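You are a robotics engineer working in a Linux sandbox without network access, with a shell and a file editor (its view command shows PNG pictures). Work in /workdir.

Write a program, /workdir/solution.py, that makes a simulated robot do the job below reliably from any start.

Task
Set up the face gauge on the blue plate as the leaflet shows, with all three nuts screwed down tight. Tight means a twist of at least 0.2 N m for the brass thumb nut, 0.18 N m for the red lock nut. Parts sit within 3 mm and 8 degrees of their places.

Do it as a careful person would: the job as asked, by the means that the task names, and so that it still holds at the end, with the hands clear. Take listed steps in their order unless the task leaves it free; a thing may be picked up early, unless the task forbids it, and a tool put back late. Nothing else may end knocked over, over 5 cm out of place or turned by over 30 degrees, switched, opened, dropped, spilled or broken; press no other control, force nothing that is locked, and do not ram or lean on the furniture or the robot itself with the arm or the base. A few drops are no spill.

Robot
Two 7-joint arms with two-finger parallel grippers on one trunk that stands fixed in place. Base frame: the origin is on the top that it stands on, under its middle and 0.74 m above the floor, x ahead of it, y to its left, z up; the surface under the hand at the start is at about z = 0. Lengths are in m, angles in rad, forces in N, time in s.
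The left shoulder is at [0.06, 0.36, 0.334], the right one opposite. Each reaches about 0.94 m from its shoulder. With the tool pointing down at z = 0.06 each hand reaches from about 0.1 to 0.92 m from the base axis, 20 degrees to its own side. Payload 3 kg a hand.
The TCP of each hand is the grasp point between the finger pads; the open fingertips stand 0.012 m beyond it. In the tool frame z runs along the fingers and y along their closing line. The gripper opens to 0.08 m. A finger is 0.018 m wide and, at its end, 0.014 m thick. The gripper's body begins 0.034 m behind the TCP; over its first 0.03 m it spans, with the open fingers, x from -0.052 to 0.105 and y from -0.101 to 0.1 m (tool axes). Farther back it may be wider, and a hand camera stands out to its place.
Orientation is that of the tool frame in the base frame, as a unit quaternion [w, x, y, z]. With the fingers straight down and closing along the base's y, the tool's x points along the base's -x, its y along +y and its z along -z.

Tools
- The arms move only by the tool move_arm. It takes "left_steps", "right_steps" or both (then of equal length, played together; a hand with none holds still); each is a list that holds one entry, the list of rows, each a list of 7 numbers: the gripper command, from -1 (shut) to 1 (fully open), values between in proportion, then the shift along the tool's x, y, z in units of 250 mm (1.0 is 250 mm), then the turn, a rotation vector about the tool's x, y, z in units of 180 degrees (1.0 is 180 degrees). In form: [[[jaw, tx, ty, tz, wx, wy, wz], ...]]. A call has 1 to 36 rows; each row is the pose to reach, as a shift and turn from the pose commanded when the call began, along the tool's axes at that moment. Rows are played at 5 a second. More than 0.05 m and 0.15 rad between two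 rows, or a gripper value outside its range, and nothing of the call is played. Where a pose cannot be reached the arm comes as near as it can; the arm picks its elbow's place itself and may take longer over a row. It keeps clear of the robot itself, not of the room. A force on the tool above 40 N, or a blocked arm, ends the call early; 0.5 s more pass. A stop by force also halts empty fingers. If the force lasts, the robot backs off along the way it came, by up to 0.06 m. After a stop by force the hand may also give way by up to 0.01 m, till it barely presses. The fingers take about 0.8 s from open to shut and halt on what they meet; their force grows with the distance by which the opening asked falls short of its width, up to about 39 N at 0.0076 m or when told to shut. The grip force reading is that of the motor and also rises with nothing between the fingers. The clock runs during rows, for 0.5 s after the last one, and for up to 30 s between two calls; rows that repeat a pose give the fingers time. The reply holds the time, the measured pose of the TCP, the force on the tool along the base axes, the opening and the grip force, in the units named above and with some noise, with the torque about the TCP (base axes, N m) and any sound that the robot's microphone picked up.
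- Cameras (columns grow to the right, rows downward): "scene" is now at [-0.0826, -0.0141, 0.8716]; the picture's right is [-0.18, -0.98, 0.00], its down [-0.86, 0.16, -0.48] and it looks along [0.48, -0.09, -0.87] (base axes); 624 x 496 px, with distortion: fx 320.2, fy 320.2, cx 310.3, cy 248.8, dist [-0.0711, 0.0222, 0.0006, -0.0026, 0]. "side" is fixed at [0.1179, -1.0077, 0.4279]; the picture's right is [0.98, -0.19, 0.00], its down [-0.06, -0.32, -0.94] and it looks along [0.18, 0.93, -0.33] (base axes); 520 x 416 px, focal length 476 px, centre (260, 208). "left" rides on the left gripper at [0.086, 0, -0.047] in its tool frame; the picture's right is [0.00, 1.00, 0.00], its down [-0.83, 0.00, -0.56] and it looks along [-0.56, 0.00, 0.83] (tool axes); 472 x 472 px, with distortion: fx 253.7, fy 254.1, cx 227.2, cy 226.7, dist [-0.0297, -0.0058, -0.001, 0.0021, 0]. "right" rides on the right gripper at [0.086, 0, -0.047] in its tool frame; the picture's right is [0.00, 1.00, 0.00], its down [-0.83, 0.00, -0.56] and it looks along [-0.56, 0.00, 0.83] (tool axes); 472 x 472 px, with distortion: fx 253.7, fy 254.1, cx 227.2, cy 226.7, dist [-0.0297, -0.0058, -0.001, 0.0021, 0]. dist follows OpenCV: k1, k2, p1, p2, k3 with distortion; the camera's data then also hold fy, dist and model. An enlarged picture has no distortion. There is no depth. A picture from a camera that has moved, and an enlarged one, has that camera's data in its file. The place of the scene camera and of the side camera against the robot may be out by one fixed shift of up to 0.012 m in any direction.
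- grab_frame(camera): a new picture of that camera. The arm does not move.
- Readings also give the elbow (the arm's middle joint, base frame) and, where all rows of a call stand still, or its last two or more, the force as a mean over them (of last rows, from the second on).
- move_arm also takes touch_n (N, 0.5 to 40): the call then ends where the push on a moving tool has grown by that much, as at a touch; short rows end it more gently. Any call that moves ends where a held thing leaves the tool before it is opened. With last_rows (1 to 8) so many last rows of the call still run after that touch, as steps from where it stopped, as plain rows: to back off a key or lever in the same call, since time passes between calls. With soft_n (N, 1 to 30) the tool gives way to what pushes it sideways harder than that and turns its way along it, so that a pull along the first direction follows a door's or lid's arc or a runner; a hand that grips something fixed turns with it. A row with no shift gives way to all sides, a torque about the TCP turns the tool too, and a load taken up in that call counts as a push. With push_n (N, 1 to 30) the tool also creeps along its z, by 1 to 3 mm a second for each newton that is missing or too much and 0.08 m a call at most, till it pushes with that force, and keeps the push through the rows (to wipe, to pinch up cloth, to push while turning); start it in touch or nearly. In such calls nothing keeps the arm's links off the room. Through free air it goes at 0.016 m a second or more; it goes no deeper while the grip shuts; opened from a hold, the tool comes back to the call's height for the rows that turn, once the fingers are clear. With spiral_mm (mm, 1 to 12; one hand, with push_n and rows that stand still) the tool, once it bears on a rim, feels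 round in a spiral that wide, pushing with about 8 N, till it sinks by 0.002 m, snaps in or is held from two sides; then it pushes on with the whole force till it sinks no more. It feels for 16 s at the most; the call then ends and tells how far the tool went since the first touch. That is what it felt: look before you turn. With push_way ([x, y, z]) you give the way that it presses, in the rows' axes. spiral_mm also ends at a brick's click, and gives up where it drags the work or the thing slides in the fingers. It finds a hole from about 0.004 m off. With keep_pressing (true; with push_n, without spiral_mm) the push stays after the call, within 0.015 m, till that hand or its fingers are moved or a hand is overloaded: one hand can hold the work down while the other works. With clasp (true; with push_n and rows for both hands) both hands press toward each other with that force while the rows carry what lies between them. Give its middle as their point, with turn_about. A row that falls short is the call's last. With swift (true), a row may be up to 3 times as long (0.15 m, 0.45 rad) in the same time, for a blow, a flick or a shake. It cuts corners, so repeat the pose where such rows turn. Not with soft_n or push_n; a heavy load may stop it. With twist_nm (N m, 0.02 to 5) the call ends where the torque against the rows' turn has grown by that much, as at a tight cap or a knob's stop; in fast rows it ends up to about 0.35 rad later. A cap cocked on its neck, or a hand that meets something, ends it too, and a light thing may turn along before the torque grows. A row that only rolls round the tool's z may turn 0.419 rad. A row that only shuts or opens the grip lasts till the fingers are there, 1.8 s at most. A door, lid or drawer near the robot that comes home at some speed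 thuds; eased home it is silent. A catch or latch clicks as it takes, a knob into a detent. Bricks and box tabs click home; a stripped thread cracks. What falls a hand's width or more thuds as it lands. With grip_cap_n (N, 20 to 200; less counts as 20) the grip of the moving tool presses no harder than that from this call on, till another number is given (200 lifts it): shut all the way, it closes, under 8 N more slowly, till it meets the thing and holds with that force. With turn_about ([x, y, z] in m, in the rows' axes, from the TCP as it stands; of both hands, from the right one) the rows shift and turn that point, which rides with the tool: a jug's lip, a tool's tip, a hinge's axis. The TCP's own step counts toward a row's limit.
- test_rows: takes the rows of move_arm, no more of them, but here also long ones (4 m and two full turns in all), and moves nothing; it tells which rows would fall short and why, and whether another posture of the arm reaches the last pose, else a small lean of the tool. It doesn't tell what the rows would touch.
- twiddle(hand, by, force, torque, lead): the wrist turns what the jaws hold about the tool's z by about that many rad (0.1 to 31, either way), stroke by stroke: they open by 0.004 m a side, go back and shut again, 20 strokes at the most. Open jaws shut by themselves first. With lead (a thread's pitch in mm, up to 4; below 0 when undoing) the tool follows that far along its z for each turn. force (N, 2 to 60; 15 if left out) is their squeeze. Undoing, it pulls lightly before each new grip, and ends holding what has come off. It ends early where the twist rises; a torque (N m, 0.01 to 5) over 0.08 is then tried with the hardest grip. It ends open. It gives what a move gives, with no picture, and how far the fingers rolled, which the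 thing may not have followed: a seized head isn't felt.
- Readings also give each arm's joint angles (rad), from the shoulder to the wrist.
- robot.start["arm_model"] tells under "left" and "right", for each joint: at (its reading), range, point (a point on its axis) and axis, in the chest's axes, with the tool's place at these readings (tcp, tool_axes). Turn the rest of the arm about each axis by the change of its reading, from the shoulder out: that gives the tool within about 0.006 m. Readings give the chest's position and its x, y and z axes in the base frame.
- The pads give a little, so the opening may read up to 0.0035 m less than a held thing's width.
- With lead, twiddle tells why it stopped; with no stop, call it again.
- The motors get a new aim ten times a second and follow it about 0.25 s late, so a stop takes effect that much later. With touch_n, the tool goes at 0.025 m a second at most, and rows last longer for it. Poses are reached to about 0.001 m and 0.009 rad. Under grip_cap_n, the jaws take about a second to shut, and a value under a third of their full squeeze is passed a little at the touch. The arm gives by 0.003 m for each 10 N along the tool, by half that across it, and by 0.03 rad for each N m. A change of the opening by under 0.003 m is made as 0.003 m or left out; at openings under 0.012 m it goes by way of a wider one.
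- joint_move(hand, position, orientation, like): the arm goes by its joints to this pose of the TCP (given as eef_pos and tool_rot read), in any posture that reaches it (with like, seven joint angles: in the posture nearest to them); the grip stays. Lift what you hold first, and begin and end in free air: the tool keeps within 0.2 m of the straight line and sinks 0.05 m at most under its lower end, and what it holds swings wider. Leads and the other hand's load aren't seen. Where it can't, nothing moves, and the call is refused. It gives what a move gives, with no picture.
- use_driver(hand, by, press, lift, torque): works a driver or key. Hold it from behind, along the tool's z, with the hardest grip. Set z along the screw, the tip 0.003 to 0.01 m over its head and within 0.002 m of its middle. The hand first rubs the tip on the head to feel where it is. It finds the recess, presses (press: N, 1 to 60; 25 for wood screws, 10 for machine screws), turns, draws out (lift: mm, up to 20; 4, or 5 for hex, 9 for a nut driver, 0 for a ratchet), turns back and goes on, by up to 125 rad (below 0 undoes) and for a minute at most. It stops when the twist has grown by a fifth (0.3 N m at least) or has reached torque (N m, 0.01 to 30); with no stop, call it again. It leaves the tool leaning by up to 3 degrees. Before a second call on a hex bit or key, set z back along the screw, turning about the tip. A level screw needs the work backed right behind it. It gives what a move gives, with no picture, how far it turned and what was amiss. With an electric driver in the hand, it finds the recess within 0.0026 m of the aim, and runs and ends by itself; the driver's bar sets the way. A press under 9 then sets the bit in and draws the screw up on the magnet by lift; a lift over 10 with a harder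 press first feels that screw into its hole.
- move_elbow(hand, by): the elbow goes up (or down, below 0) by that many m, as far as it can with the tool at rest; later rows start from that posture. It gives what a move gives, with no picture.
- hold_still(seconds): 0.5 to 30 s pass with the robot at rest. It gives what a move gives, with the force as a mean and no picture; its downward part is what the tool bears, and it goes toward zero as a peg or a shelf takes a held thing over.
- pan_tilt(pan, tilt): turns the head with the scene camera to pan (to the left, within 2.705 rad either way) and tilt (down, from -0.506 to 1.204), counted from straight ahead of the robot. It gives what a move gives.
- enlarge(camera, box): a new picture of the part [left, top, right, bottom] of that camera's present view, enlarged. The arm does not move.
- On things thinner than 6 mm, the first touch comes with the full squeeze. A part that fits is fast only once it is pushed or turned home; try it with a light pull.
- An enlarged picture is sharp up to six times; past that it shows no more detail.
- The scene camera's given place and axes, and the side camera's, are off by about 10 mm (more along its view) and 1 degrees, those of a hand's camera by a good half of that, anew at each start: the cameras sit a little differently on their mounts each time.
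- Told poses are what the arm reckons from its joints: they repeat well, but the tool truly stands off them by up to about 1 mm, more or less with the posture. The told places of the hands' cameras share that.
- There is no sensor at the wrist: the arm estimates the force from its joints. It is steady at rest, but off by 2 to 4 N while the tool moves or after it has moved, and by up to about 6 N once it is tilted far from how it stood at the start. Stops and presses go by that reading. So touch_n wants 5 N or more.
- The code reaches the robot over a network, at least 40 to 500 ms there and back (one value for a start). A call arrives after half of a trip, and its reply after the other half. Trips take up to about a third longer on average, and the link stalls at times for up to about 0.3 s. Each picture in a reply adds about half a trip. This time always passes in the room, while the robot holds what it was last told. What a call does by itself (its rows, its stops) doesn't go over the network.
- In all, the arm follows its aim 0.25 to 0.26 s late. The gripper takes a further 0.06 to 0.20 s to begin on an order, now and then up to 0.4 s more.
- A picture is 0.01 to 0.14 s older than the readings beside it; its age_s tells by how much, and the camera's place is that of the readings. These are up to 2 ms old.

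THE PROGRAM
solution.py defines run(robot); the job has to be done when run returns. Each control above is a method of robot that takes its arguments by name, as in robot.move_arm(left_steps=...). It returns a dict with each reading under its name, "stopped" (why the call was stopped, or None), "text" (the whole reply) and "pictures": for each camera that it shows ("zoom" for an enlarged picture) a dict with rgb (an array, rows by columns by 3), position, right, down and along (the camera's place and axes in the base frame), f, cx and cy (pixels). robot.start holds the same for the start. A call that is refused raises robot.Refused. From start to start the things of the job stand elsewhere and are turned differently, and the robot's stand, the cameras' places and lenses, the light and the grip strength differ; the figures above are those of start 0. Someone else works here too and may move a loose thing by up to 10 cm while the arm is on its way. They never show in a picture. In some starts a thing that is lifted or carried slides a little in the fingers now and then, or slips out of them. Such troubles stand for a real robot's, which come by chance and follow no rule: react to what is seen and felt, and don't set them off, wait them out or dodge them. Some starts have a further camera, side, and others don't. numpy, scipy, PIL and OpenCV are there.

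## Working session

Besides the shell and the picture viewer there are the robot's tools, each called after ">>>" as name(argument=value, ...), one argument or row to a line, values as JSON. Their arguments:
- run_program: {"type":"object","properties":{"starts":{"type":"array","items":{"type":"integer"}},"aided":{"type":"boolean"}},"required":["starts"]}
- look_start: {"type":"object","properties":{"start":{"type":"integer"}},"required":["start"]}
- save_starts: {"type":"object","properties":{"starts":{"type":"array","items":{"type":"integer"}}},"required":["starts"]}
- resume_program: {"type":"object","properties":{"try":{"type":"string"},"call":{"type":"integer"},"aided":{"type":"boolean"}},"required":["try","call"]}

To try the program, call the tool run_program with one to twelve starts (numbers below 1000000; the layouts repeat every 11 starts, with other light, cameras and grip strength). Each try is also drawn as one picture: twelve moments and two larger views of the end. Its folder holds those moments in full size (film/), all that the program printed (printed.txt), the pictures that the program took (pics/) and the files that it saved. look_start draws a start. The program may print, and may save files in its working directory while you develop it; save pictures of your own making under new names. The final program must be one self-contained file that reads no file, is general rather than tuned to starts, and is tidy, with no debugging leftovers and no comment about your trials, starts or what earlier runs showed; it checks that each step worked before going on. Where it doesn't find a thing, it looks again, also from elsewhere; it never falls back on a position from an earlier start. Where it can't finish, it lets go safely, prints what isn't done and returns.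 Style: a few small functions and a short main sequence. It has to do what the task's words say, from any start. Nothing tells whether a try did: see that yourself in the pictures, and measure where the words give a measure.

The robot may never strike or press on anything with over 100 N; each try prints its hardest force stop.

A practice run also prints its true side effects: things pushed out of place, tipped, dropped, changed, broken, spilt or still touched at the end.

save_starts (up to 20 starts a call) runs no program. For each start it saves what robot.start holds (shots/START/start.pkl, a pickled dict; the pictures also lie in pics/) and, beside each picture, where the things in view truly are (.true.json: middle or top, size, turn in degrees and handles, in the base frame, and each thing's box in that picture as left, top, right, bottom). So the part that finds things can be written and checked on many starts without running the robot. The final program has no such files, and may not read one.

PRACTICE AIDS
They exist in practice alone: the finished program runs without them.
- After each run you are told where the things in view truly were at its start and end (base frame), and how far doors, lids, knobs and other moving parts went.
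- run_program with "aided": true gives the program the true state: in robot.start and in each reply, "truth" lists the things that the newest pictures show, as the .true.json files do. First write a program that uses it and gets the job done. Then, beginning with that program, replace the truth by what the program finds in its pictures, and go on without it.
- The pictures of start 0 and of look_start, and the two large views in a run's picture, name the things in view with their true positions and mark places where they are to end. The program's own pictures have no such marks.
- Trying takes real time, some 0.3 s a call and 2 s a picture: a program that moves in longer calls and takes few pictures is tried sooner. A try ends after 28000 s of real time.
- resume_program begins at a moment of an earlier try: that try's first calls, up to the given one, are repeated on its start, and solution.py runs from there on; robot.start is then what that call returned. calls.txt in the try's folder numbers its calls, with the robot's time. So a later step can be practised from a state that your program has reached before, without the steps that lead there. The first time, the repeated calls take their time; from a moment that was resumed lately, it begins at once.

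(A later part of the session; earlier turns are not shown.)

```bash
cd /workdir && cat src/00_head* src/40_arms* src/50_world*
```

```text
"""Builds the face gauge on the blue plate, part by part in the order of the leaflet.

Every thing has a small solid model. The models are matched to the edges in the pictures, which gives
the poses of the things and the true mounts of the cameras. Grips and arm postures are chosen against
a point cloud of what was seen, and each step is checked by eye and by touch before the next begins.
"""
import collections
import copy
import functools
import itertools
import math

import cv2
import numpy as np
from numpy.lib.stride_tricks import sliding_window_view
from scipy.optimize import least_squares
from scipy.sparse.csgraph import dijkstra
from scipy.spatial import ConvexHull, cKDTree
from scipy.spatial.transform import Rotation

MM = 0.001
DEG = math.pi / 180
X, Y, Z = np.eye(3)
RANDOM = np.random.default_rng(0)


class Trouble(Exception):
    """A step that did not work out."""


class Slid(Trouble):
    """A thing that the fingers now hold by another part of it."""


class Lost(Trouble):
    """A thing that is no longer where it was thought to be."""

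    def __init__(self, thing, near, message):
        super().__init__(message)
        self.thing, self.near = thing, np.array(near)


# ---------------------------------------------------------------- poses

def pose(position=(0, 0, 0), rotation=None):
    T = np.eye(4)
    T[:3, 3] = position
    if rotation is not None:
        T[:3, :3] = rotation
    return T


def shift(x=0.0, y=0.0, z=0.0):
    return pose((x, y, z))


def turn(vector):
    return pose(rotation=cv2.Rodrigues(np.asarray(vector, float))[0])


def rotvec(T):
    return Rotation.from_matrix(T[:3, :3]).as_rotvec()


def inverse(T):
    return pose(-T[:3, :3].T @ T[:3, 3], T[:3, :3].T)


def apply(T, points):
    return np.asarray(points) @ T[:3, :3].T + T[:3, 3]


def unit(v):
    return v / np.maximum(np.linalg.norm(v, axis=-1, keepdims=True), 1e-12)


def nudge(T, step):
    """T shifted by step[:3] and turned about its own origin by step[3:], both in the outer axes."""
    return pose(T[:3, 3] + step[:3], turn(step[3:])[:3, :3] @ T[:3, :3])


def change(A, B):
    """The step for which nudge(A, step) is B."""
    return np.r_[B[:3, 3] - A[:3, 3], rotvec(B @ inverse(A))]


def gap(A, B):
    """Distance and angle between two poses."""
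    step = change(A, B)
    return np.linalg.norm(step[:3]), np.linalg.norm(step[3:])


def angle(a, b):
    return math.acos(np.clip(unit(a) @ unit(b), -1, 1))


def swing(a, b):
    """The least turn that takes direction a to direction b."""
    axis = np.cross(a, b)
    if np.linalg.norm(axis) < 1e-9:
        axis = np.cross(a, X if abs(a[0]) < 0.9 else Y)
    return turn(unit(axis) * angle(a, b))


def heading(T):
    return math.atan2(T[1, 0], T[0, 0])


# ---------------------------------------------------------------- kinematics

# The right arm in modified Denavit-Hartenberg form (a, d, sign of the twist); the left is its mirror image.
LINKS = ((0, 0.333, 0), (0, 0, -1), (0, 0.316, 1), (0.0825, 0, 1), (-0.0825, 0.384, -1), (0, 0, 1), (0.088, 0, 1))
JOINT_SIGN = np.array([1, 1, 1, -1, 1, -1, 1])
JOINT_ZERO = np.array([0, 0, 0, 0, 0, math.pi, math.pi / 4])
FLANGE_TO_TOOL = shift(z=0.207) @ turn(135 * DEG * Z)
# Balls that cover the links: link, centre in its frame, radius.
BALLS = np.array([
    (0, 0, 0, -.19, .06), (0, 0, 0, -.13, .06), (0, 0, -.03, -.07, .06), (0, 0, -.06, 0, .06),
    (1, 0, 0, .06, .06), (1, 0, 0, 0, .06), (1, 0, -.07, .03, .06), (1, 0, -.13, 0, .06), (1, 0, -.19, 0, .06),
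    (2, 0, 0, -.06, .06), (2, .04, .02, -.03, .06), (2, .0825, .055, 0, .058),
    (3, 0, 0, .055, .058), (3, 0, 0, 0, .058), (3, -.04, .04, .02, .058), (3, -.0825, .1, 0, .058),
    (4, 0, 0, -.22, .058), (4, 0, .05, -.18, .045), (4, 0, .08, -.13, .035), (4, 0, .085, -.07, .035),
    (4, 0, .075, 0, .055), (5, 0, 0, 0, .052), (5, .045, 0, 0, .05), (5, .088, .035, 0, .047),
    (5, .088, -.01, 0, .05), (6, 0, 0, .07, .048)])
BALL_LINK, BALL_RADIUS = BALLS[:, 0].astype(int), BALLS[:, 4]
# Balls that cover a hand, for keeping the two arms apart: centre in the tool frame, radius.
HAND_BALLS = np.array([(0, y, z, r) for y in (-.07, -.025, .025, .07) for z, r in ((-.06, .036), (-.105, .042))]
                      + [(.09, 0, -.056, .022), (.055, 0, -.08, .02), (-.04, 0, -.06, .028), (0, 0, -.008, .022)])


def link_frames(joints):
    """Frames of the seven links and the tool, on the foot of a right arm, for rows of joint readings."""
    angles = np.atleast_2d(joints) * JOINT_SIGN + JOINT_ZERO
    frames, T = [], np.eye(4)
    for theta, (a, d, twist) in zip(angles.T, LINKS):
        spin = np.tile(np.eye(4), (len(theta), 1, 1))
        spin[:, :3, :3] = spins(theta)
        T = T @ (shift(x=a) @ turn(twist * math.pi / 2 * X) @ shift(z=d)) @ spin
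        frames.append(T)
    return np.stack(frames + [T @ FLANGE_TO_TOOL], 1)


def spins(angles):
    c, s, zero = np.cos(angles), np.sin(angles), np.zeros_like(angles)
    return np.stack([c, -s, zero, s, c, zero, zero, zero, zero + 1], -1).reshape(-1, 3, 3)


def solve_joints(T, rolls):
    """Joint readings (rows) that put the tool of a right arm at T, for these readings of the last joint."""
    quarter = turn(math.pi / 2 * X)[:3, :3]
    flange, q7 = T @ inverse(FLANGE_TO_TOOL), rolls + JOINT_ZERO[6]
    R6 = flange[:3, :3] @ spins(-q7) @ quarter.T
    v = np.einsum("nji,nj->ni", R6, 0.333 * Z - flange[:3, 3] + 0.088 * R6[:, :, 0])
    upper, fore = math.hypot(0.316, 0.0825), math.hypot(0.384, 0.0825)
    with np.errstate(invalid="ignore"):
        q4 = np.arccos((upper ** 2 + fore ** 2 - (v * v).sum(1)) / (2 * upper * fore))
        q4 += math.atan2(0.316, 0.0825) + math.atan2(0.384, 0.0825) - 2 * math.pi
        side = np.sign(0.0825 - 0.0825 * np.cos(q4) - 0.316 * np.sin(q4))
        span = np.arccos((0.0825 * np.sin(q4) - 0.316 * np.cos(q4) - 0.384) / np.hypot(v[:, 0], v[:, 1]))
    rows = []
    for bend in (1, -1):
        q6 = (np.arctan2(v[:, 0], v[:, 1]) + bend * span) % (2 * math.pi)
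        q5 = np.arctan2(side * v[:, 2], side * (v[:, 0] * np.cos(q6) - v[:, 1] * np.sin(q6)))
        R3 = R6 @ spins(-q6) @ quarter.T @ spins(-q5) @ quarter @ spins(-q4) @ quarter.T
        for lean in (1, -1):
            rows.append(np.c_[np.arctan2(lean * R3[:, 1, 2], lean * R3[:, 0, 2]), lean * np.arccos(R3[:, 2, 2].clip(-1, 1)),
                              np.arctan2(lean * R3[:, 2, 1], -lean * R3[:, 2, 0]), q4, q5, q6, q7])
    rows = np.vstack(rows)
    return (rows[np.isfinite(rows).all(1)] - JOINT_ZERO) * JOINT_SIGN


def box_distance(points, boxes):
    """The least distance from any of the points to each box; zero or less inside."""
    if not len(points):
        return np.ones(len(boxes))
    points, boxes = points.astype(np.float32).T[:, None], boxes.astype(np.float32).T[..., None]
    beyond = np.maximum(boxes[:, 0] - points, points - boxes[:, 1])
    outside = np.square(np.maximum(beyond, 0)).sum(0)
    return (np.sqrt(outside) + np.minimum(beyond.max(0), 0)).min(1)


def box_corners(boxes):
    return np.array([list(itertools.product(*box.T)) for box in boxes])


# ---------------------------------------------------------------- the arms

DOWN = turn(math.pi * Y)
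LENS_AXIS = unit(np.array([-0.562, 0, 0.827]))
LENS = pose((0.0857, 0, -0.0473), np.c_[Y, np.cross(LENS_AXIS, Y), LENS_AXIS])
WIDE_OPEN, SHUT = 0.08, 0.0
# Where an idle arm waits: out to its side, or up high when the other has work before its foot.
PARKED, RAISED = np.array([(-1.15, -0.35, 0, 2.2, 0, 1.29, -0.4), (0.2, -0.6, 0, 1.55, 0, 1.6, 0)])


class Arm:
    """One arm with its hand and camera: what it can reach, and its plain moves."""

    def __init__(self, robot, name):
        self.robot, self.name = robot, name
        model = robot.start["arm_model"][name]
        self.side = 1 if name == "left" else -1
        self.mirror = np.diag([1, -self.side, 1, 1])
        self.foot = shift(*np.add(robot.start["chest position"], model["point"][0]) - 0.333 * Z)
        self.limits = np.array(model["range"])
        self.mount, self.load, self.span, self.jaws = np.eye(4), None, 0.0, WIDE_OPEN
        self.read(robot.start)

    def read(self, reply):
        w, *xyz = reply[f"{self.name}_tool_rot"]
        self.tool = pose(reply[f"{self.name}_eef_pos"], Rotation.from_quat([*xyz, w]).as_matrix())
        self.joints = np.array(reply[f"{self.name}_joint angles"])
        self.width = reply[f"{self.name}_width"]
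        self.force = np.array(reply[f"{self.name}_contact_force"])  # DEBUG
        self.reply = reply
        if self.load and self.width < 2.5 * MM:
            thing, self.load = self.load, None
            raise Lost(thing, self.tool[:3, 3], f"the {thing.kind.name} is not in the fingers")
        if self.load and not self.spans(self.span):
            self.span = self.width + MM
            raise Slid(f"the {self.load.kind.name} has slid in the fingers")
        return reply

    def spans(self, width):
        """Whether the jaws stand as they do on a thing of that width; the pads give a little."""
        return width - 4.2 * MM < self.width < width + 2.5 * MM

    def frames(self, joints):
        return self.foot @ self.mirror @ link_frames(joints) @ self.mirror

    def balls(self, joints):
        """Centres of the balls that cover the links and the hand, for rows of joint readings."""
        frames = self.frames(joints)
        local = np.c_[np.vstack([BALLS[:, 1:4] @ self.mirror[:3, :3], HAND_BALLS[:, :3]]), np.ones(len(ALL_RADII))]
        return np.einsum("nbij,bj->nbi", frames[:, ALL_LINKS, :3], local)

    def is_at(self, joints):
        return np.abs(self.joints - joints).max() < 0.3

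    def aside(self, point):
        """The posture in which this arm leaves the most room for the other to work at a point."""
        x, y, _ = point - self.foot[:3, 3]
        return RAISED if math.hypot(x, y) < 0.3 and -self.side * y < 1.8 * x else PARKED

    def slack(self, joints):
        """How far each joint is from the ends of its range."""
        return np.minimum(joints - self.limits[:, 0], self.limits[:, 1] - joints)

    def postures(self, T, rolls=np.linspace(-3.58, 2.02, 113)):
        joints = solve_joints(self.mirror @ inverse(self.foot) @ T @ self.mirror, rolls)
        return joints[self.slack(joints).min(1) > 0.02]

    def strain(self, joints):
        """How awkward postures are: near the ends of the joints, or with the elbow and forearm rolled."""
        cramped = np.square(np.maximum(0.35 - self.slack(joints), 0)).sum(-1)
        return 20 * cramped + np.square(joints) @ [0.05, 0, 0.3, 0, 0.3, 0, 0]

    def follow(self, joints, T):
        """The posture at T that the arm comes to from a posture close by, or None."""
        options = self.postures(T, joints[6] + np.linspace(-0.55, 0.55, 113))
        steps = np.linalg.norm(options - joints, axis=1)
        return options[steps.argmin()] if len(options) and steps.min() < 0.9 else None

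    def rows(self, targets, jaws=None, pace=0.03, hold=1):
        """Rows of move_arm that take the tool through the targets in straight lines."""
        grip = float(np.clip((self.jaws if jaws is None else jaws) / 0.04 - 1, -1, 1))
        rows, last = [], np.zeros(6)
        for T in targets:
            goal = change(np.eye(4), inverse(self.tool) @ T)
            count = max(1, math.ceil(max(np.linalg.norm((goal - last)[:3]) / pace, np.linalg.norm((goal - last)[3:]) / 0.12)))
            rows += [last + (goal - last) * (i + 1) / count for i in range(count)]
            last = goal
        return [[grip, *(row[:3] / 0.25).tolist(), *(row[3:] / math.pi).tolist()] for row in rows + [last] * hold]

    def play(self, rows, **options):
        return self.read(self.robot.move_arm(**{f"{self.name}_steps": [rows]}, **options))

    def move(self, *targets, pace=0.03, hold=1, **options):
        """Moves in straight lines; tells whether the arm got through unstopped."""
        return not self.play(self.rows(targets, pace=pace, hold=hold), **options)["stopped"]

    def can_move(self, *targets):
        return "every row" in self.robot.test_rows(**{f"{self.name}_steps": [self.rows(targets, hold=0)]})["text"]

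    def slide(self, step, **options):
        """Shifts the tool without any turn, which the joints follow more finely."""
        return self.move(pose(step) @ self.tool, **options)

    def settle(self, T, point=(0, 0, 0)):
        """Shifts the tool till a point of its frame is where the pose T would have it."""
        for _ in range(4):
            miss = apply(T, point) - apply(self.tool, point)
            if np.linalg.norm(miss) < 0.35 * MM:
                return
            self.slide(0.8 * miss)

    def set_jaws(self, opening, **options):
        self.jaws = opening
        self.play(self.rows([self.tool]), **options)

    def jump(self, joints):
        """Goes by the joints to a posture; tells whether the robot took the order and got there."""
        T = self.frames(joints)[0, -1]
        *xyz, w = Rotation.from_matrix(T[:3, :3]).as_quat().tolist()
        try:
            self.read(self.robot.joint_move(hand=self.name, position=T[:3, 3].tolist(), orientation=[w, *xyz],
                                            like=joints.tolist()))
        except self.robot.Refused:
            log(self.name, "refused", str(__import__("sys").exception())[:30], self.joints.round(2), joints.round(2))  # DEBUG
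            return False
        if gap(self.tool, T)[0] > 0.003 or self.reply["stopped"] or np.abs(self.joints - joints).max() > 0.15: log(self.name, "jump short", self.reply["stopped"], (change(T, self.tool) / [MM, MM, MM, DEG, DEG, DEG]).round(1), joints.round(2), self.joints.round(2), brief(self.reply))  # DEBUG
        return gap(self.tool, T)[0] < 0.01

    def look(self, points, border=0.01):
        """An enlarged picture of these points by the hand's camera."""
        self.read(self.robot.hold_still(seconds=0.5))
        lens = {**self.robot.start["pictures"][self.name], **camera_data(self.tool @ LENS)}
        box = frame_box(View(self.name, lens, self.mount), points, border)
        picture = self.robot.enlarge(camera=self.name, box=box)["pictures"]["zoom"]
        # The camera's axes are told with more digits than the tool's, so the tool's turn is taken from them.
        self.tool[:3, :3] = View(self.name, picture, self.mount).told[:3, :3] @ LENS[:3, :3].T
        view = View(self.name, {**picture, **camera_data(self.tool @ LENS)}, self.mount)
        view.tool, view.covers = self.tool.copy(), [(fingers(round(self.width, 4)), self.tool.copy())]
        record(view)  # DEBUG
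        return view


ALL_LINKS = np.r_[BALL_LINK, np.full(len(HAND_BALLS), 7)]
ALL_RADII = np.r_[BALL_RADIUS, HAND_BALLS[:, 3]]


@functools.lru_cache(maxsize=64)
def hand_corners(opening):
    return box_corners(hand_boxes(opening + 4 * MM)).reshape(-1, 3)


@functools.lru_cache(maxsize=64)
def fingers(opening):
    """The two fingers as a shape that hides things from the hand's camera."""
    grown = hand_boxes(opening)[:6] + np.array([[-0.5, 0, -0.5], [0.5, 0, 0.5]]) * MM
    return Shape(list(box_corners(grown)), step=0.02, spacing=0.02)


def camera_data(T):
    return dict(position=T[:3, 3], right=T[:3, 0], down=T[:3, 1], along=T[:3, 2])


def frame_box(view, points, border):
    """The box of a whole picture that shows these points with a border round them."""
    points = np.reshape(points, (-1, 3))
    pixels = view.project(points)
    low, high = pixels.min(0), pixels.max(0)
    share = np.clip(((high - low + 2 * border * view.scale(points.mean(0))) / view.size).max(), 1 / 6, 1)
    corner = np.clip((low + high - share * view.size) / 2, 0, (1 - share) * view.size)
    return [int(edge) for edge in np.r_[corner, corner + share * view.size]]


# ---------------------------------------------------------------- keeping clear

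class Obstacles:
    """The table, clouds of points on all that stands on it and on what the robot guards, and the balls of the other arm."""

    def __init__(self, solids, other=None):
        self.points, self.other = np.vstack([apply(T, shape.cloud) for shape, T in solids]), other
        guarded = np.vstack([apply(T, GUARDED[shape].cloud) for shape, T in solids if shape in GUARDED])
        self.clouds = [(cKDTree(self.points), 0.0), (cKDTree(guarded), GUARD)]

    def box_gaps(self, T, boxes, hand=True):
        """How near each of some boxes in the frame T comes to the table, to a thing and, for a hand, to the guard."""
        gaps = T[2, 3] + np.minimum(boxes[:, 0] * T[2, :3], boxes[:, 1] * T[2, :3]).sum(1)
        gaps[:2] += hand * 1.5 * MM
        middle, half = (boxes.max((0, 1)) + boxes.min((0, 1))) / 2, np.ptp(boxes, axis=(0, 1)) / 2
        for tree, guard in self.clouds[:1 + hand]:
            near = tree.query_ball_point(apply(T, middle), np.linalg.norm(half) + guard + 0.015, return_sorted=False)
            near = apply(inverse(T), tree.data[near])
            gaps = np.minimum(gaps, box_distance(near[(np.abs(near - middle) < half + guard + 0.03).all(1)], boxes) - guard)
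        return gaps

    def hand_gaps(self, arm, T):
        """The gaps round each part of an arm's hand at T, and round its load."""
        gaps = self.box_gaps(T, hand_boxes(max(arm.width, arm.jaws)))
        return np.r_[gaps, self.box_gaps(T @ arm.load.in_hand, arm.load.shape.boxes, hand=False)] if arm.load else gaps

    def arm_gaps(self, arm, joints, hands=True):
        """How near the arm comes to things, to the guard, to itself and to the other arm, for rows of postures."""
        balls, outer = arm.balls(joints), (ALL_LINKS >= 2) & (ALL_LINKS < 7)
        gaps = [(np.minimum(tree.query(balls[:, outer], distance_upper_bound=0.16)[0] - guard, balls[:, outer, 2]) - ALL_RADII[outer]).min(1)
                for tree, guard in self.clouds]
        gaps.append(np.minimum(ball_gaps(balls, ALL_LINKS >= 5, balls, ALL_LINKS < 2),
                               ball_gaps(balls, ALL_LINKS == 4, balls, ALL_LINKS < 2) + GUARD / 2))
        if self.other is not None:
            gaps.append(ball_gaps(balls, ALL_LINKS < 7 + hands, self.other[None], ALL_LINKS == 7))
            gaps.append(ball_gaps(balls, ALL_LINKS <= 7, self.other[None], ALL_LINKS < 7))
        return np.transpose(gaps)

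    def path_clear(self, arm, start, end):
        """Whether arm, hand and load keep clear on the straight way between two postures."""
        span = np.abs(end - start).max()
        shares = np.linspace(0, 1, int(span / 0.06) + 3)[:, None]
        joints = start + shares * (end - start)
        tools = arm.frames(joints)[:, -1]
        if bow(tools) > 0.18 or tools[:, 2, 3].min() < tools[[0, -1], 2, 3].min() - 0.04:
            return False

        def needed(at_start, margin):
            """Close to its two ends the way may be narrow, and at first as narrow as it is."""
            leaving = np.minimum(at_start - MM, 2 * MM) + 0.08 * span * shares
            return np.minimum(leaving, np.minimum(margin, 2 * MM + 0.08 * span * (1 - shares)))

        gaps = self.arm_gaps(arm, joints)
        if (gaps < needed(gaps[0], 0.015)).any():
            return False
        least = needed(self.hand_gaps(arm, tools[0]), 0.025)
        return all((self.hand_gaps(arm, tools[i]) > least[i]).all() for i in np.argsort(np.abs(shares[:, 0] - 0.5)))

    def posture(self, arm, *poses, hands=True, near=None):
        """Cost and first posture of the easiest clear way through tool poses that follow each other closely."""
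        options = arm.postures(poses[-1])
        if not len(options):
            return None
        gaps = self.arm_gaps(arm, options, hands).min(1)
        costs = arm.strain(options) + 400 * np.square(np.maximum(0.06 - gaps, 0))
        if near is not None:
            costs += 0.1 * np.square(options - near).sum(1)
        for i in [i for i in np.argsort(costs) if gaps[i] > 0.005][:32:4]:
            joints = options[i]
            for T in poses[-2::-1]:
                joints = arm.follow(joints, T)
                if joints is None or self.arm_gaps(arm, joints, hands).min() < 0.005:
                    break
            else:
                return costs[i], joints
        return None


def ball_gaps(balls, chosen, others, others_chosen):
    """For rows of balls, the least gap beyond the guard's between those chosen from two sets."""
    spans = np.linalg.norm(balls[:, chosen, None] - others[:, None, others_chosen], axis=-1)
    return (spans - ALL_RADII[chosen, None] - ALL_RADII[others_chosen]).min((1, 2)) - GUARD


def bow(tools):
    """How far a run of tool poses strays from the straight line between its ends."""
    return np.linalg.norm(tools[:, :3, 3] - np.linspace(tools[0, :3, 3], tools[-1, :3, 3], len(tools)), axis=1).max()


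def waypoints(arm, obstacles, goal):
    """Postures that may help on the way to a goal: above its two ends and between them, and out in the open."""
    between = [arm.joints + share * (goal - arm.joints) for share in (0, 0.35, 0.65, 1)]
    wishes = [(shift(z=lift) @ arm.frames(joints)[0, -1], joints) for joints in between for lift in (0.05, 0.12, 0.22)]
    wishes += [(shift(x, arm.side * y, 0.36) @ turn(-arm.side * yaw * Z) @ DOWN, None)
               for x, y, yaw in itertools.product((0.3, 0.42), (0.1, 0.4), (0, 100 * DEG))]
    return [found[1] for found in (obstacles.posture(arm, T, near=near) for T, near in wishes) if found]


def detours(arm, obstacles, goal):
    """Clear postures scattered round the two ends of a way and its middle."""
    centres = arm.joints + np.repeat((0, 0, 0.5, 1), 50)[:, None] * (goal - arm.joints)
    joints = RANDOM.permutation(centres + RANDOM.normal(size=centres.shape) * RANDOM.uniform(0.05, 0.5, (len(centres), 1)))
    joints = joints[(arm.slack(joints).min(1) > 0.1) & (obstacles.arm_gaps(arm, joints).min(1) > 0.015)]
    clear = (posture for posture in joints if obstacles.hand_gaps(arm, arm.frames(posture)[0, -1]).min() > 0.02)
    return list(itertools.islice(clear, 24))


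def shortest_chain(arm, obstacles, nodes, refused):
    """The shortest clear chain of postures from the first of the nodes to the last, or None."""
    steps = np.array(nodes) - np.array(nodes)[:, None]
    lengths, passed = np.linalg.norm(steps, axis=-1) + 0.5, set()
    for posture in refused:
        lengths[0, unit(steps[0]) @ unit(posture - nodes[0]) > 0.9] = np.inf
    for _ in range(250):
        total, before = dijkstra(lengths, indices=0, return_predecessors=True)
        if not np.isfinite(total[-1]):
            break
        chain = [len(nodes) - 1]
        while chain[0]:
            chain.insert(0, before[chain[0]])
        for leg in zip(chain, chain[1:]):
            if leg not in passed and not obstacles.path_clear(arm, nodes[leg[0]], nodes[leg[1]]):
                lengths[leg] = np.inf
                break
            passed.add(leg)
        else:
            return [nodes[i] for i in chain[1:]]
    return None


def route(arm, obstacles, goal, refused):
    """A clear chain of postures to the goal that does not set out toward one that the robot has refused; or None."""
    if min(obstacles.arm_gaps(arm, goal).min(), obstacles.hand_gaps(arm, arm.frames(goal)[0, -1]).min()) < 2 * MM:
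        return None
    chain = shortest_chain(arm, obstacles, [arm.joints, goal], refused)
    helps = [] if chain else waypoints(arm, obstacles, goal)
    for attempt in range(3):
        if not chain:
            more = detours(arm, obstacles, goal) if attempt else []
            chain = shortest_chain(arm, obstacles, [arm.joints, *helps, *more, goal], refused)
    return chain


def stages(arm, goal):
    """The postures by which to go to a goal; a load is carried in stages so short that each is nearly straight."""
    count = math.ceil(math.sqrt(bow(arm.frames(np.linspace(arm.joints, goal, 13))[:, -1]) / 0.028)) if arm.load else 1
    return np.linspace(arm.joints, goal, max(count, 1) + 1)[1:]


def travel(arm, obstacles, goal):
    """Takes the arm through free air to a posture; tells whether it got there."""
    refused = []
    for _ in range(10):
        chain = route(arm, obstacles, goal, refused)
        if chain is None:
            log(arm.name, "no route", arm.joints, goal)  # DEBUG
            return False
        for joints in chain:
            if not all(arm.jump(stage) for stage in stages(arm, joints)):
                refused.append(joints)
                break
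            refused = []
        else:
            return True
    return False
```

```bash
cd /workdir && cat src/60_bench* ; cat dev/t77.py dev/t78.py dev/t79.py
```

```text
# ---------------------------------------------------------------- the bench

class Thing:
    """One thing on the bench or in a hand."""

    def __init__(self, kind, T):
        self.kind, self.shape, self.pose = kind, kind.shape, T
        self.in_hand, self.seated, self.examined = None, False, False
        self.tries, self.shifts = 0, 0

    def middle(self):
        return apply(self.pose, self.shape.middle)

    def corners(self):
        return apply(self.pose, self.shape.corners)


# Until the bench has been seen, all the room that its things could take is kept clear.
UNSEEN_PARTS = Shape([block((150, 560), (-230, 560), (100, 110)), block((150, 560), (-560, -230), (100, 110))], step=0.05, spacing=0.02)
UNSEEN_LEAFLET = Shape([np.vstack([block((490, 800), (-480, 480), (0,)), block((600, 800), (-480, 480), (262,))])], step=0.05, spacing=0.02)


class Bench:
    """What is known of the bench, and the two arms that work at it."""

    def __init__(self, robot):
        self.robot, self.arms = robot, [Arm(robot, name) for name in ("left", "right")]
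        self.fixtures = {MAST: [np.eye(4)], FOOT: [arm.foot for arm in self.arms], UNSEEN_PARTS: [np.eye(4)], UNSEEN_LEAFLET: [np.eye(4)]}
        self.things, self.plate, self.head_mount = [], None, np.eye(4)
        # Places where nothing was on a closer look, holds that failed, and a place where things were not as expected.
        self.ghosts, self.barred, self.doubt = [], [], None
        # What may be standing in a seat unseen; the arms keep off it while they search.
        self.unsure = []

    def other(self, arm):
        return self.arms[arm is self.arms[0]]

    def holder(self):
        return next((arm for arm in self.arms if arm.load), None)

    def solids(self, *without):
        """Everything that stands on the table, as (shape, pose) pairs."""
        return ([(shape, T) for shape, places in self.fixtures.items() for T in places]
                + [(thing.shape, thing.pose) for thing in self.things if thing.in_hand is None and thing not in without])

    def loose(self, kind=None):
        return [thing for thing in self.things if not thing.seated and thing.in_hand is None and kind in (None, thing.kind)]

    def missing(self, kind):
        return COUNTS.get(kind.name, 1) - sum(thing.kind is kind for thing in self.things)

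    def obstacles(self, arm):
        other = self.other(arm)
        return Obstacles(self.solids() + ([] if self.holder() else self.unsure), other.balls(other.joints)[0])

    def room(self, arm, point, *without):
        """The obstacles for an arm that works at a point while the other keeps aside."""
        other = self.other(arm)
        return Obstacles(self.solids(*without), other.balls(other.aside(point))[0])

    def go(self, arm, joints):
        if not travel(arm, self.obstacles(arm), joints):
            raise Trouble(f"the {arm.name} arm found no way")

    def park(self, arm):
        if not arm.is_at(PARKED) and not arm.is_at(RAISED):
            self.go(arm, PARKED)

    def bring(self, arm, joints, point):
        """Takes one arm to a posture for work at a point, with the other out of its way; tells whether it got there."""
        other = self.other(arm)
        self.park(other)
        if not other.is_at(other.aside(point)) and self.obstacles(arm).arm_gaps(arm, joints)[0, 3:].min() < 0.06:
            if not travel(other, self.obstacles(other), other.aside(point)):
                self.park(arm)
                self.go(other, other.aside(point))
        return travel(arm, self.obstacles(arm), joints)


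def bench_picture(bench):
    """The whole bench as the head sees it past the parked arms, put together from six enlarged pictures."""
    robot, zoom = bench.robot, 4
    for arm in bench.arms:
        bench.park(arm)
    plain = robot.grab_frame(camera="scene")["pictures"]["scene"]
    view = View("scene", plain, bench.head_mount)
    corners = view.project(BENCH * [1, 1.04, 1] - 0.02 * X)
    low, high = np.maximum(corners.min(0), 0), np.minimum(corners.max(0), view.size)
    tile = np.ceil(1.12 * ((high - low) / [3, 2] / view.size).max() * view.size)
    size, centre = (zoom * (high - low)).astype(int), zoom * (view.centre - low)
    total = np.zeros((size[1], size[0], 4), np.float32)
    for share in itertools.product((0, 0.5, 1), (0, 1)):
        corner = np.floor(low + np.maximum(high - low - tile, 0) * share)
        piece = robot.enlarge(camera="scene", box=[int(edge) for edge in np.r_[corner, corner + tile]])["pictures"]["zoom"]
        rgb, gain = np.asarray(piece["rgb"]), zoom * view.f / piece["f"]
        fade = np.outer(*(np.minimum(np.arange(count), np.arange(count)[::-1]) + 0.1 for count in rgb.shape[:2]))[..., None]
        warp = np.c_[gain * np.eye(2), centre - gain * np.array([piece["cx"], piece["cy"]])]
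        total += cv2.warpAffine(np.dstack([rgb * fade, fade]).astype(np.float32), warp, size)
    rgb = (total[..., :3] / (total[..., 3:] + 1e-6)).round().astype(np.uint8)
    view = View("scene", {**plain, "rgb": rgb, "f": zoom * view.f, "cx": centre[0], "cy": centre[1]}, bench.head_mount)
    view.balls = [ball for arm in bench.arms for ball in zip(arm.balls(arm.joints)[0], ALL_RADII)]
    record(view)  # DEBUG
    return view


def vantages(bench, arms, target, distance, yaws, tilts):
    """(cost, arm, posture) for the clear places from which a hand's camera looks at a point, the best first."""
    ring = target + np.vstack([circle(30, 0, sides=8), circle(70, 0, sides=12)])
    solids, found = bench.solids(), []
    for arm in arms:
        room = bench.room(arm, target)
        for yaw, tilt in itertools.product(yaws, tilts):
            R = turn(-arm.side * yaw * Z) @ DOWN @ turn(tilt * Y)
            T = pose(target - apply(R @ LENS, distance * Z)) @ R
            posture = room.posture(arm, T, near=arm.joints) if room.box_gaps(T, hand_boxes(WIDE_OPEN)).min() > 0.015 else None
            if posture:
                found.append((posture[0] + 10 * (1 - unhidden(ring, (T @ LENS)[:3, 3], solids).mean()), arm, posture[1]))
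    return sorted(found, key=lambda option: option[0])


def take_vantage(bench, arms, target, distance, yaws=np.arange(8) * math.pi / 4, tilts=(0, 0.45, -0.25)):
    """Takes one of these arms to a vantage; gives that arm, or None."""
    options = vantages(bench, arms, target, distance, yaws, tilts)[:3]
    return next((arm for _, arm, joints in options if bench.bring(arm, joints, target)), None)


def calibrate(bench, plate):
    """Finds the true mounts of the hands' cameras and the plate's pose, from three sides of the plate with each hand."""
    sightings = []
    for arm, (yaws, tilts) in itertools.product(bench.arms, (((0, 0.3, -0.3), [0]), ((0.2, 0.6, -0.2), [0.55]), ((2.8, 2.5, 2.2), [0, 0.2]))):
        if take_vantage(bench, [arm], apply(plate, PLATE.middle * [1, 1, 0]), 0.26, yaws, tilts):
            view = arm.look(apply(plate, PLATE.corners), border=0.012 if sightings else 0.035)
            score, seen = sight_plate(view, plate) if sightings else (0, None)
            seen = seen if score > 0.45 else find_plate(view)
            if seen is not None:
                sightings.append((view, seen))
                plate = shift(*seen[:2, 3], PLATE_TOP) @ turn(heading(seen) * Z)
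    if any(sum(view.camera == arm.name for view, _ in sightings) < 2 for arm in bench.arms):
        raise Trouble("the hands' cameras could not be set up on the plate")
    bench.plate, mounts = solve_mounts(sightings, plate)
    for arm in bench.arms:
        arm.mount = mounts[arm.name]


def collect(bench, finder, passes):
    """Adds the things that are missing and show in the finder's picture, the surest first."""
    for least, kinds in itertools.product(passes, LOOKALIKES):
        column = KINDS["column"]
        for rack in bench.loose(KINDS["rack"]) if column in kinds and bench.missing(column) else ():
            T = finder.fitted(COLUMN, rack.pose @ IN_RACK, RESTING)
            if support([finder.view], COLUMN, T, finder.known) > 0.4:
                bench.things.append(Thing(column, T))
                finder.account_for(COLUMN, T)
        wanted = {kind: bench.missing(kind) for kind in kinds if bench.missing(kind)}
        bench.things += [Thing(kind, T) for kind, T in finder.find(wanted, least)]


def survey(bench, view, passes):
    """Forgets the loose things that a picture should show and does not, then looks in it for all that is missing."""
    eye, loose = view.pose[:3, 3], sorted(bench.loose(), key=lambda thing: -thing.shape.radius)
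    shown = [thing for thing in loose if view.inside(view.project(thing.corners()), 10).all()
             and unhidden(thing.corners(), eye, bench.solids(thing) + view.covers).mean() > 0.6]
    finder = Finder(view, bench.solids(*shown), view.balls + [(ghost, 6 * MM) for ghost in bench.ghosts if view.camera == "scene"])
    for thing in shown:
        score, T = finder.best(thing.kind, thing.pose)
        log("check", thing.kind.name, score, gap(T, thing.pose)[0])  # DEBUG
        if score > min(passes) - 0.05:
            thing.pose = T if gap(T, thing.pose)[0] > 2 * MM else thing.pose
            finder.account_for(thing.shape, T)
        else:
            bench.things.remove(thing)
    collect(bench, finder, passes)


def glance(bench, point):
    """Surveys the table round a point with a hand's camera."""
    arm = take_vantage(bench, bench.arms, point * [1, 1, 0] + 0.02 * Z, 0.27)
    if arm:
        survey(bench, arm.look(point * [1, 1, 0] + 0.02 * Z, border=0.13), [0.52])


def search(bench, kinds, near):
    """Looks over the bench with the hands' cameras, from near a point outward, till nothing of these kinds is missing."""
    points = [np.array([x, y, 0]) for x in (0.12, 0.3, 0.48) for y in (-0.4, -0.2, 0, 0.2, 0.4) if x > 0.2 or abs(y) < 0.3]
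    for point in sorted(points + [-0.15 * Y, 0.15 * Y], key=lambda point: np.linalg.norm(point - near)):
        if any(bench.missing(kind) for kind in kinds):
            glance(bench, point)


def get_bearings(bench):
    """Finds the plate, sets up the cameras on it, and finds everything else."""
    for arm in bench.arms:
        arm.move(shift(z=max(0, 0.42 - arm.tool[2, 3])) @ arm.tool, pace=0.04)
    bench.robot.pan_tilt(pan=0.0, tilt=1.15)
    for _ in range(3):
        view = bench_picture(bench)
        seen = find_plate(view)
        if seen is not None:
            break
    else:
        raise Trouble("the blue plate was not found")
    calibrate(bench, shift(*seen[:2, 3], PLATE_TOP) @ turn(heading(seen) * Z))
    view.pose = bench.plate @ inverse(seen) @ view.pose
    bench.head_mount = inverse(view.told) @ view.pose
    bench.fixtures[PLATE] = bench.fixtures[LABEL] = [bench.plate]
    del bench.fixtures[UNSEEN_PARTS]
    leaflet = find_leaflet(view)
    if leaflet is not None:
        del bench.fixtures[UNSEEN_LEAFLET]
        bench.fixtures[LEAFLET] = [leaflet]
    survey(bench, view, (0.6, 0.38))
    search(bench, KINDS.values(), 0.1 * X)
exec(open('/workdir/dev/t42.py').read().split("if __name__")[0])
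d='runs/035_start5012'
b=from_state(pickle.load(open(f'{d}/state_97.pkl','rb')))
rec=pickle.load(open(f'{d}/view_025.pkl','rb'))
kind,pose_,seated,in_hand=[x for x in rec['belief'] if x[3] is not None][0]
th=min(b.loose(KINDS['button']),key=lambda t:np.linalg.norm(t.middle()-[0.3775,0.33,0])); th.in_hand=in_hand
giver,taker=b.arms; giver.load=th; giver.span=0.0079; giver.joints=np.array(rec['joints']); giver.tool=rec['tool']
seat=leaflet_steps()[0][2]
target=seat_station(b,th,seat,above=MM); take=plan_take(b,giver,target); print(describe(take), crowding(held_grip(giver),take))
T=giver.tool@in_hand@take.tool
ob=b.obstacles(taker)
for back in (0,0.08):
    op=taker.postures(T@shift(z=-back)); g=ob.arm_gaps(taker,op,False); print(back,len(op),(g[g.min(1).argmax()]/MM).round(1))
print(ob.posture(taker,T@shift(z=-0.08),T,hands=False))
t0=time.process_time(); ms=meetings(b,giver,held_grip(giver),take); print(len(ms),time.process_time()-t0)
for c,P,j in ms[:1]:
    giver.joints=j; ob=b.obstacles(taker); T=P@take.tool
    op=taker.postures(T); g=ob.arm_gaps(taker,op,False)
    print(round(c,2),j.round(2),bool(ob.posture(taker,T@shift(z=-0.08),T,hands=False)),(g[g.min(1).argmax()]/MM).round(1))
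giver.joints=ms[0][2]; T=ms[0][1]@take.tool; op=taker.postures(T)
A,B=taker.balls(op[len(op)//2])[0],giver.balls(giver.joints)[0]
G=np.linalg.norm(A[:,None]-B,axis=-1)-ALL_RADII[:,None]-ALL_RADII-GUARD
G[np.ix_(ALL_LINKS==7,ALL_LINKS==7)]=1
for k in np.argsort(G,None)[:8]:
    i,j=np.unravel_index(k,G.shape); print(round(G[i,j]/MM,1),'taker',ALL_LINKS[i],(apply(inverse(T),A[i])/MM).round(),ALL_RADII[i],'giver',ALL_LINKS[j],(apply(inverse(giver.frames(giver.joints)[0,-1]),B[j])/MM).round(),ALL_RADII[j])
exec(open('/workdir/dev/t42.py').read().split("if __name__")[0])
OFFLINE=True
class A(Eye): pass
ims=[]
for d,first,ns,span in (('runs/035_start5012',85,(87,90,93),0.01575),('runs/028_start223',None,(36,37,39,41,42),0.0521)):
    rec=pickle.load(open(f'{d}/view_{ns[0]:03d}.pkl','rb'))
    if rec.get('belief'):
        name,_,_,start=[x for x in rec['belief'] if x[3] is not None][0]
    else:
        print([l for l in open(d+'/log.txt') if 'deliver' in l or 'ring' in l][-0:][:0]); continue
    for n in ns:
        v=hand_view(d,n); a=A(v); a.tool=v.tool; a.span=span; a.load=Thing(KINDS[name],np.eye(4)); a.load.in_hand=start.copy()
        t0=time.process_time(); measure_load(a); print('fall',unit(0.2*Z-a.tool[2,:3]*[1,0,1]).round(2),time.process_time()-t0)
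        ims.append(overlay(v,[(a.load.shape,v.tool@a.load.in_hand)],1,v.covers))
sheet(ims,'/tmp/s.png',3)
for n in (41,42):
    v=hand_view(d,n); T0_=nudge(start,np.array([0.19*MM,0,1.58*MM,0,11.5*DEG,0])); w=v.within(v.tool); w=w.reduced(9000/w.scale(np.zeros(3)))
    T=fit([w],RING,T0_,IN_FINGERS,(14,10,7,5,4,3,2)); print(n,v.width,support([w],RING,T0_),support([w],RING,T),(change(start,T)/[MM,MM,MM,DEG,DEG,DEG]).round(1),box_distance(apply(T,RING.cloud),hand_boxes(0.0551)[:2]))
# in-hand regression: normal call, and forced wide search from a displaced belief
exec(open('/workdir/dev/t42.py').read().split("if __name__")[0])
for d in sorted(glob.glob('runs/0[23]*_start*')):
    if not os.path.exists(d+'/log.txt') or d.split('/')[1][:3] not in sys.argv[1:]: continue
    span=None
    for line in open(d+'/log.txt'):
        if m:=re.search(r'closed \w+ ([\d.]+) of ([\d.]+)',line): span=float(m[2])*MM
        if m:=re.search(r'in hand (\d+) ([a-z ]+) ([\d.-]+) (\d+) (\[.*\])',line):
            n=int(m[1]); rec=pickle.load(open(f'{d}/view_{n:03d}.pkl','rb'))
            if not rec.get('belief'): continue
            name,_,_,start=[x for x in rec['belief'] if x[3] is not None][0]
            v=hand_view(d,n); a=Eye(v); a.tool=v.tool; a.span=span; a.load=Thing(KINDS[name],np.eye(4)); a.load.in_hand=start.copy()
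            LOG=[]; log=lambda *a:LOG.append(a); measure_load(a); good=a.load.in_hand.copy(); s1=LOG[-1][2]
            same=np.abs(LOG[-1][3]-eval(m[5])).max()<0.3
            out=f"{d[5:]} {n} {name} was {m[3]} now {s1:.2f} {'' if same else 'CHANGED '+str(LOG[-1][3])+' '+m[5]}"
            if rng.random()<0.3:
                a.load.in_hand=nudge(good,np.array([rng.uniform(-.01,.01),0,-rng.uniform(0.004,.02),0,rng.uniform(-.4,.4),0])); measure_load(a)
                out+=f" | displaced: {LOG[-1][2]:.2f} err {(change(good,a.load.kind.nearest(a.load.in_hand,good))/[MM,MM,MM,DEG,DEG,DEG]).round(1)}"
            if not same or '|' in out: print(out)
```

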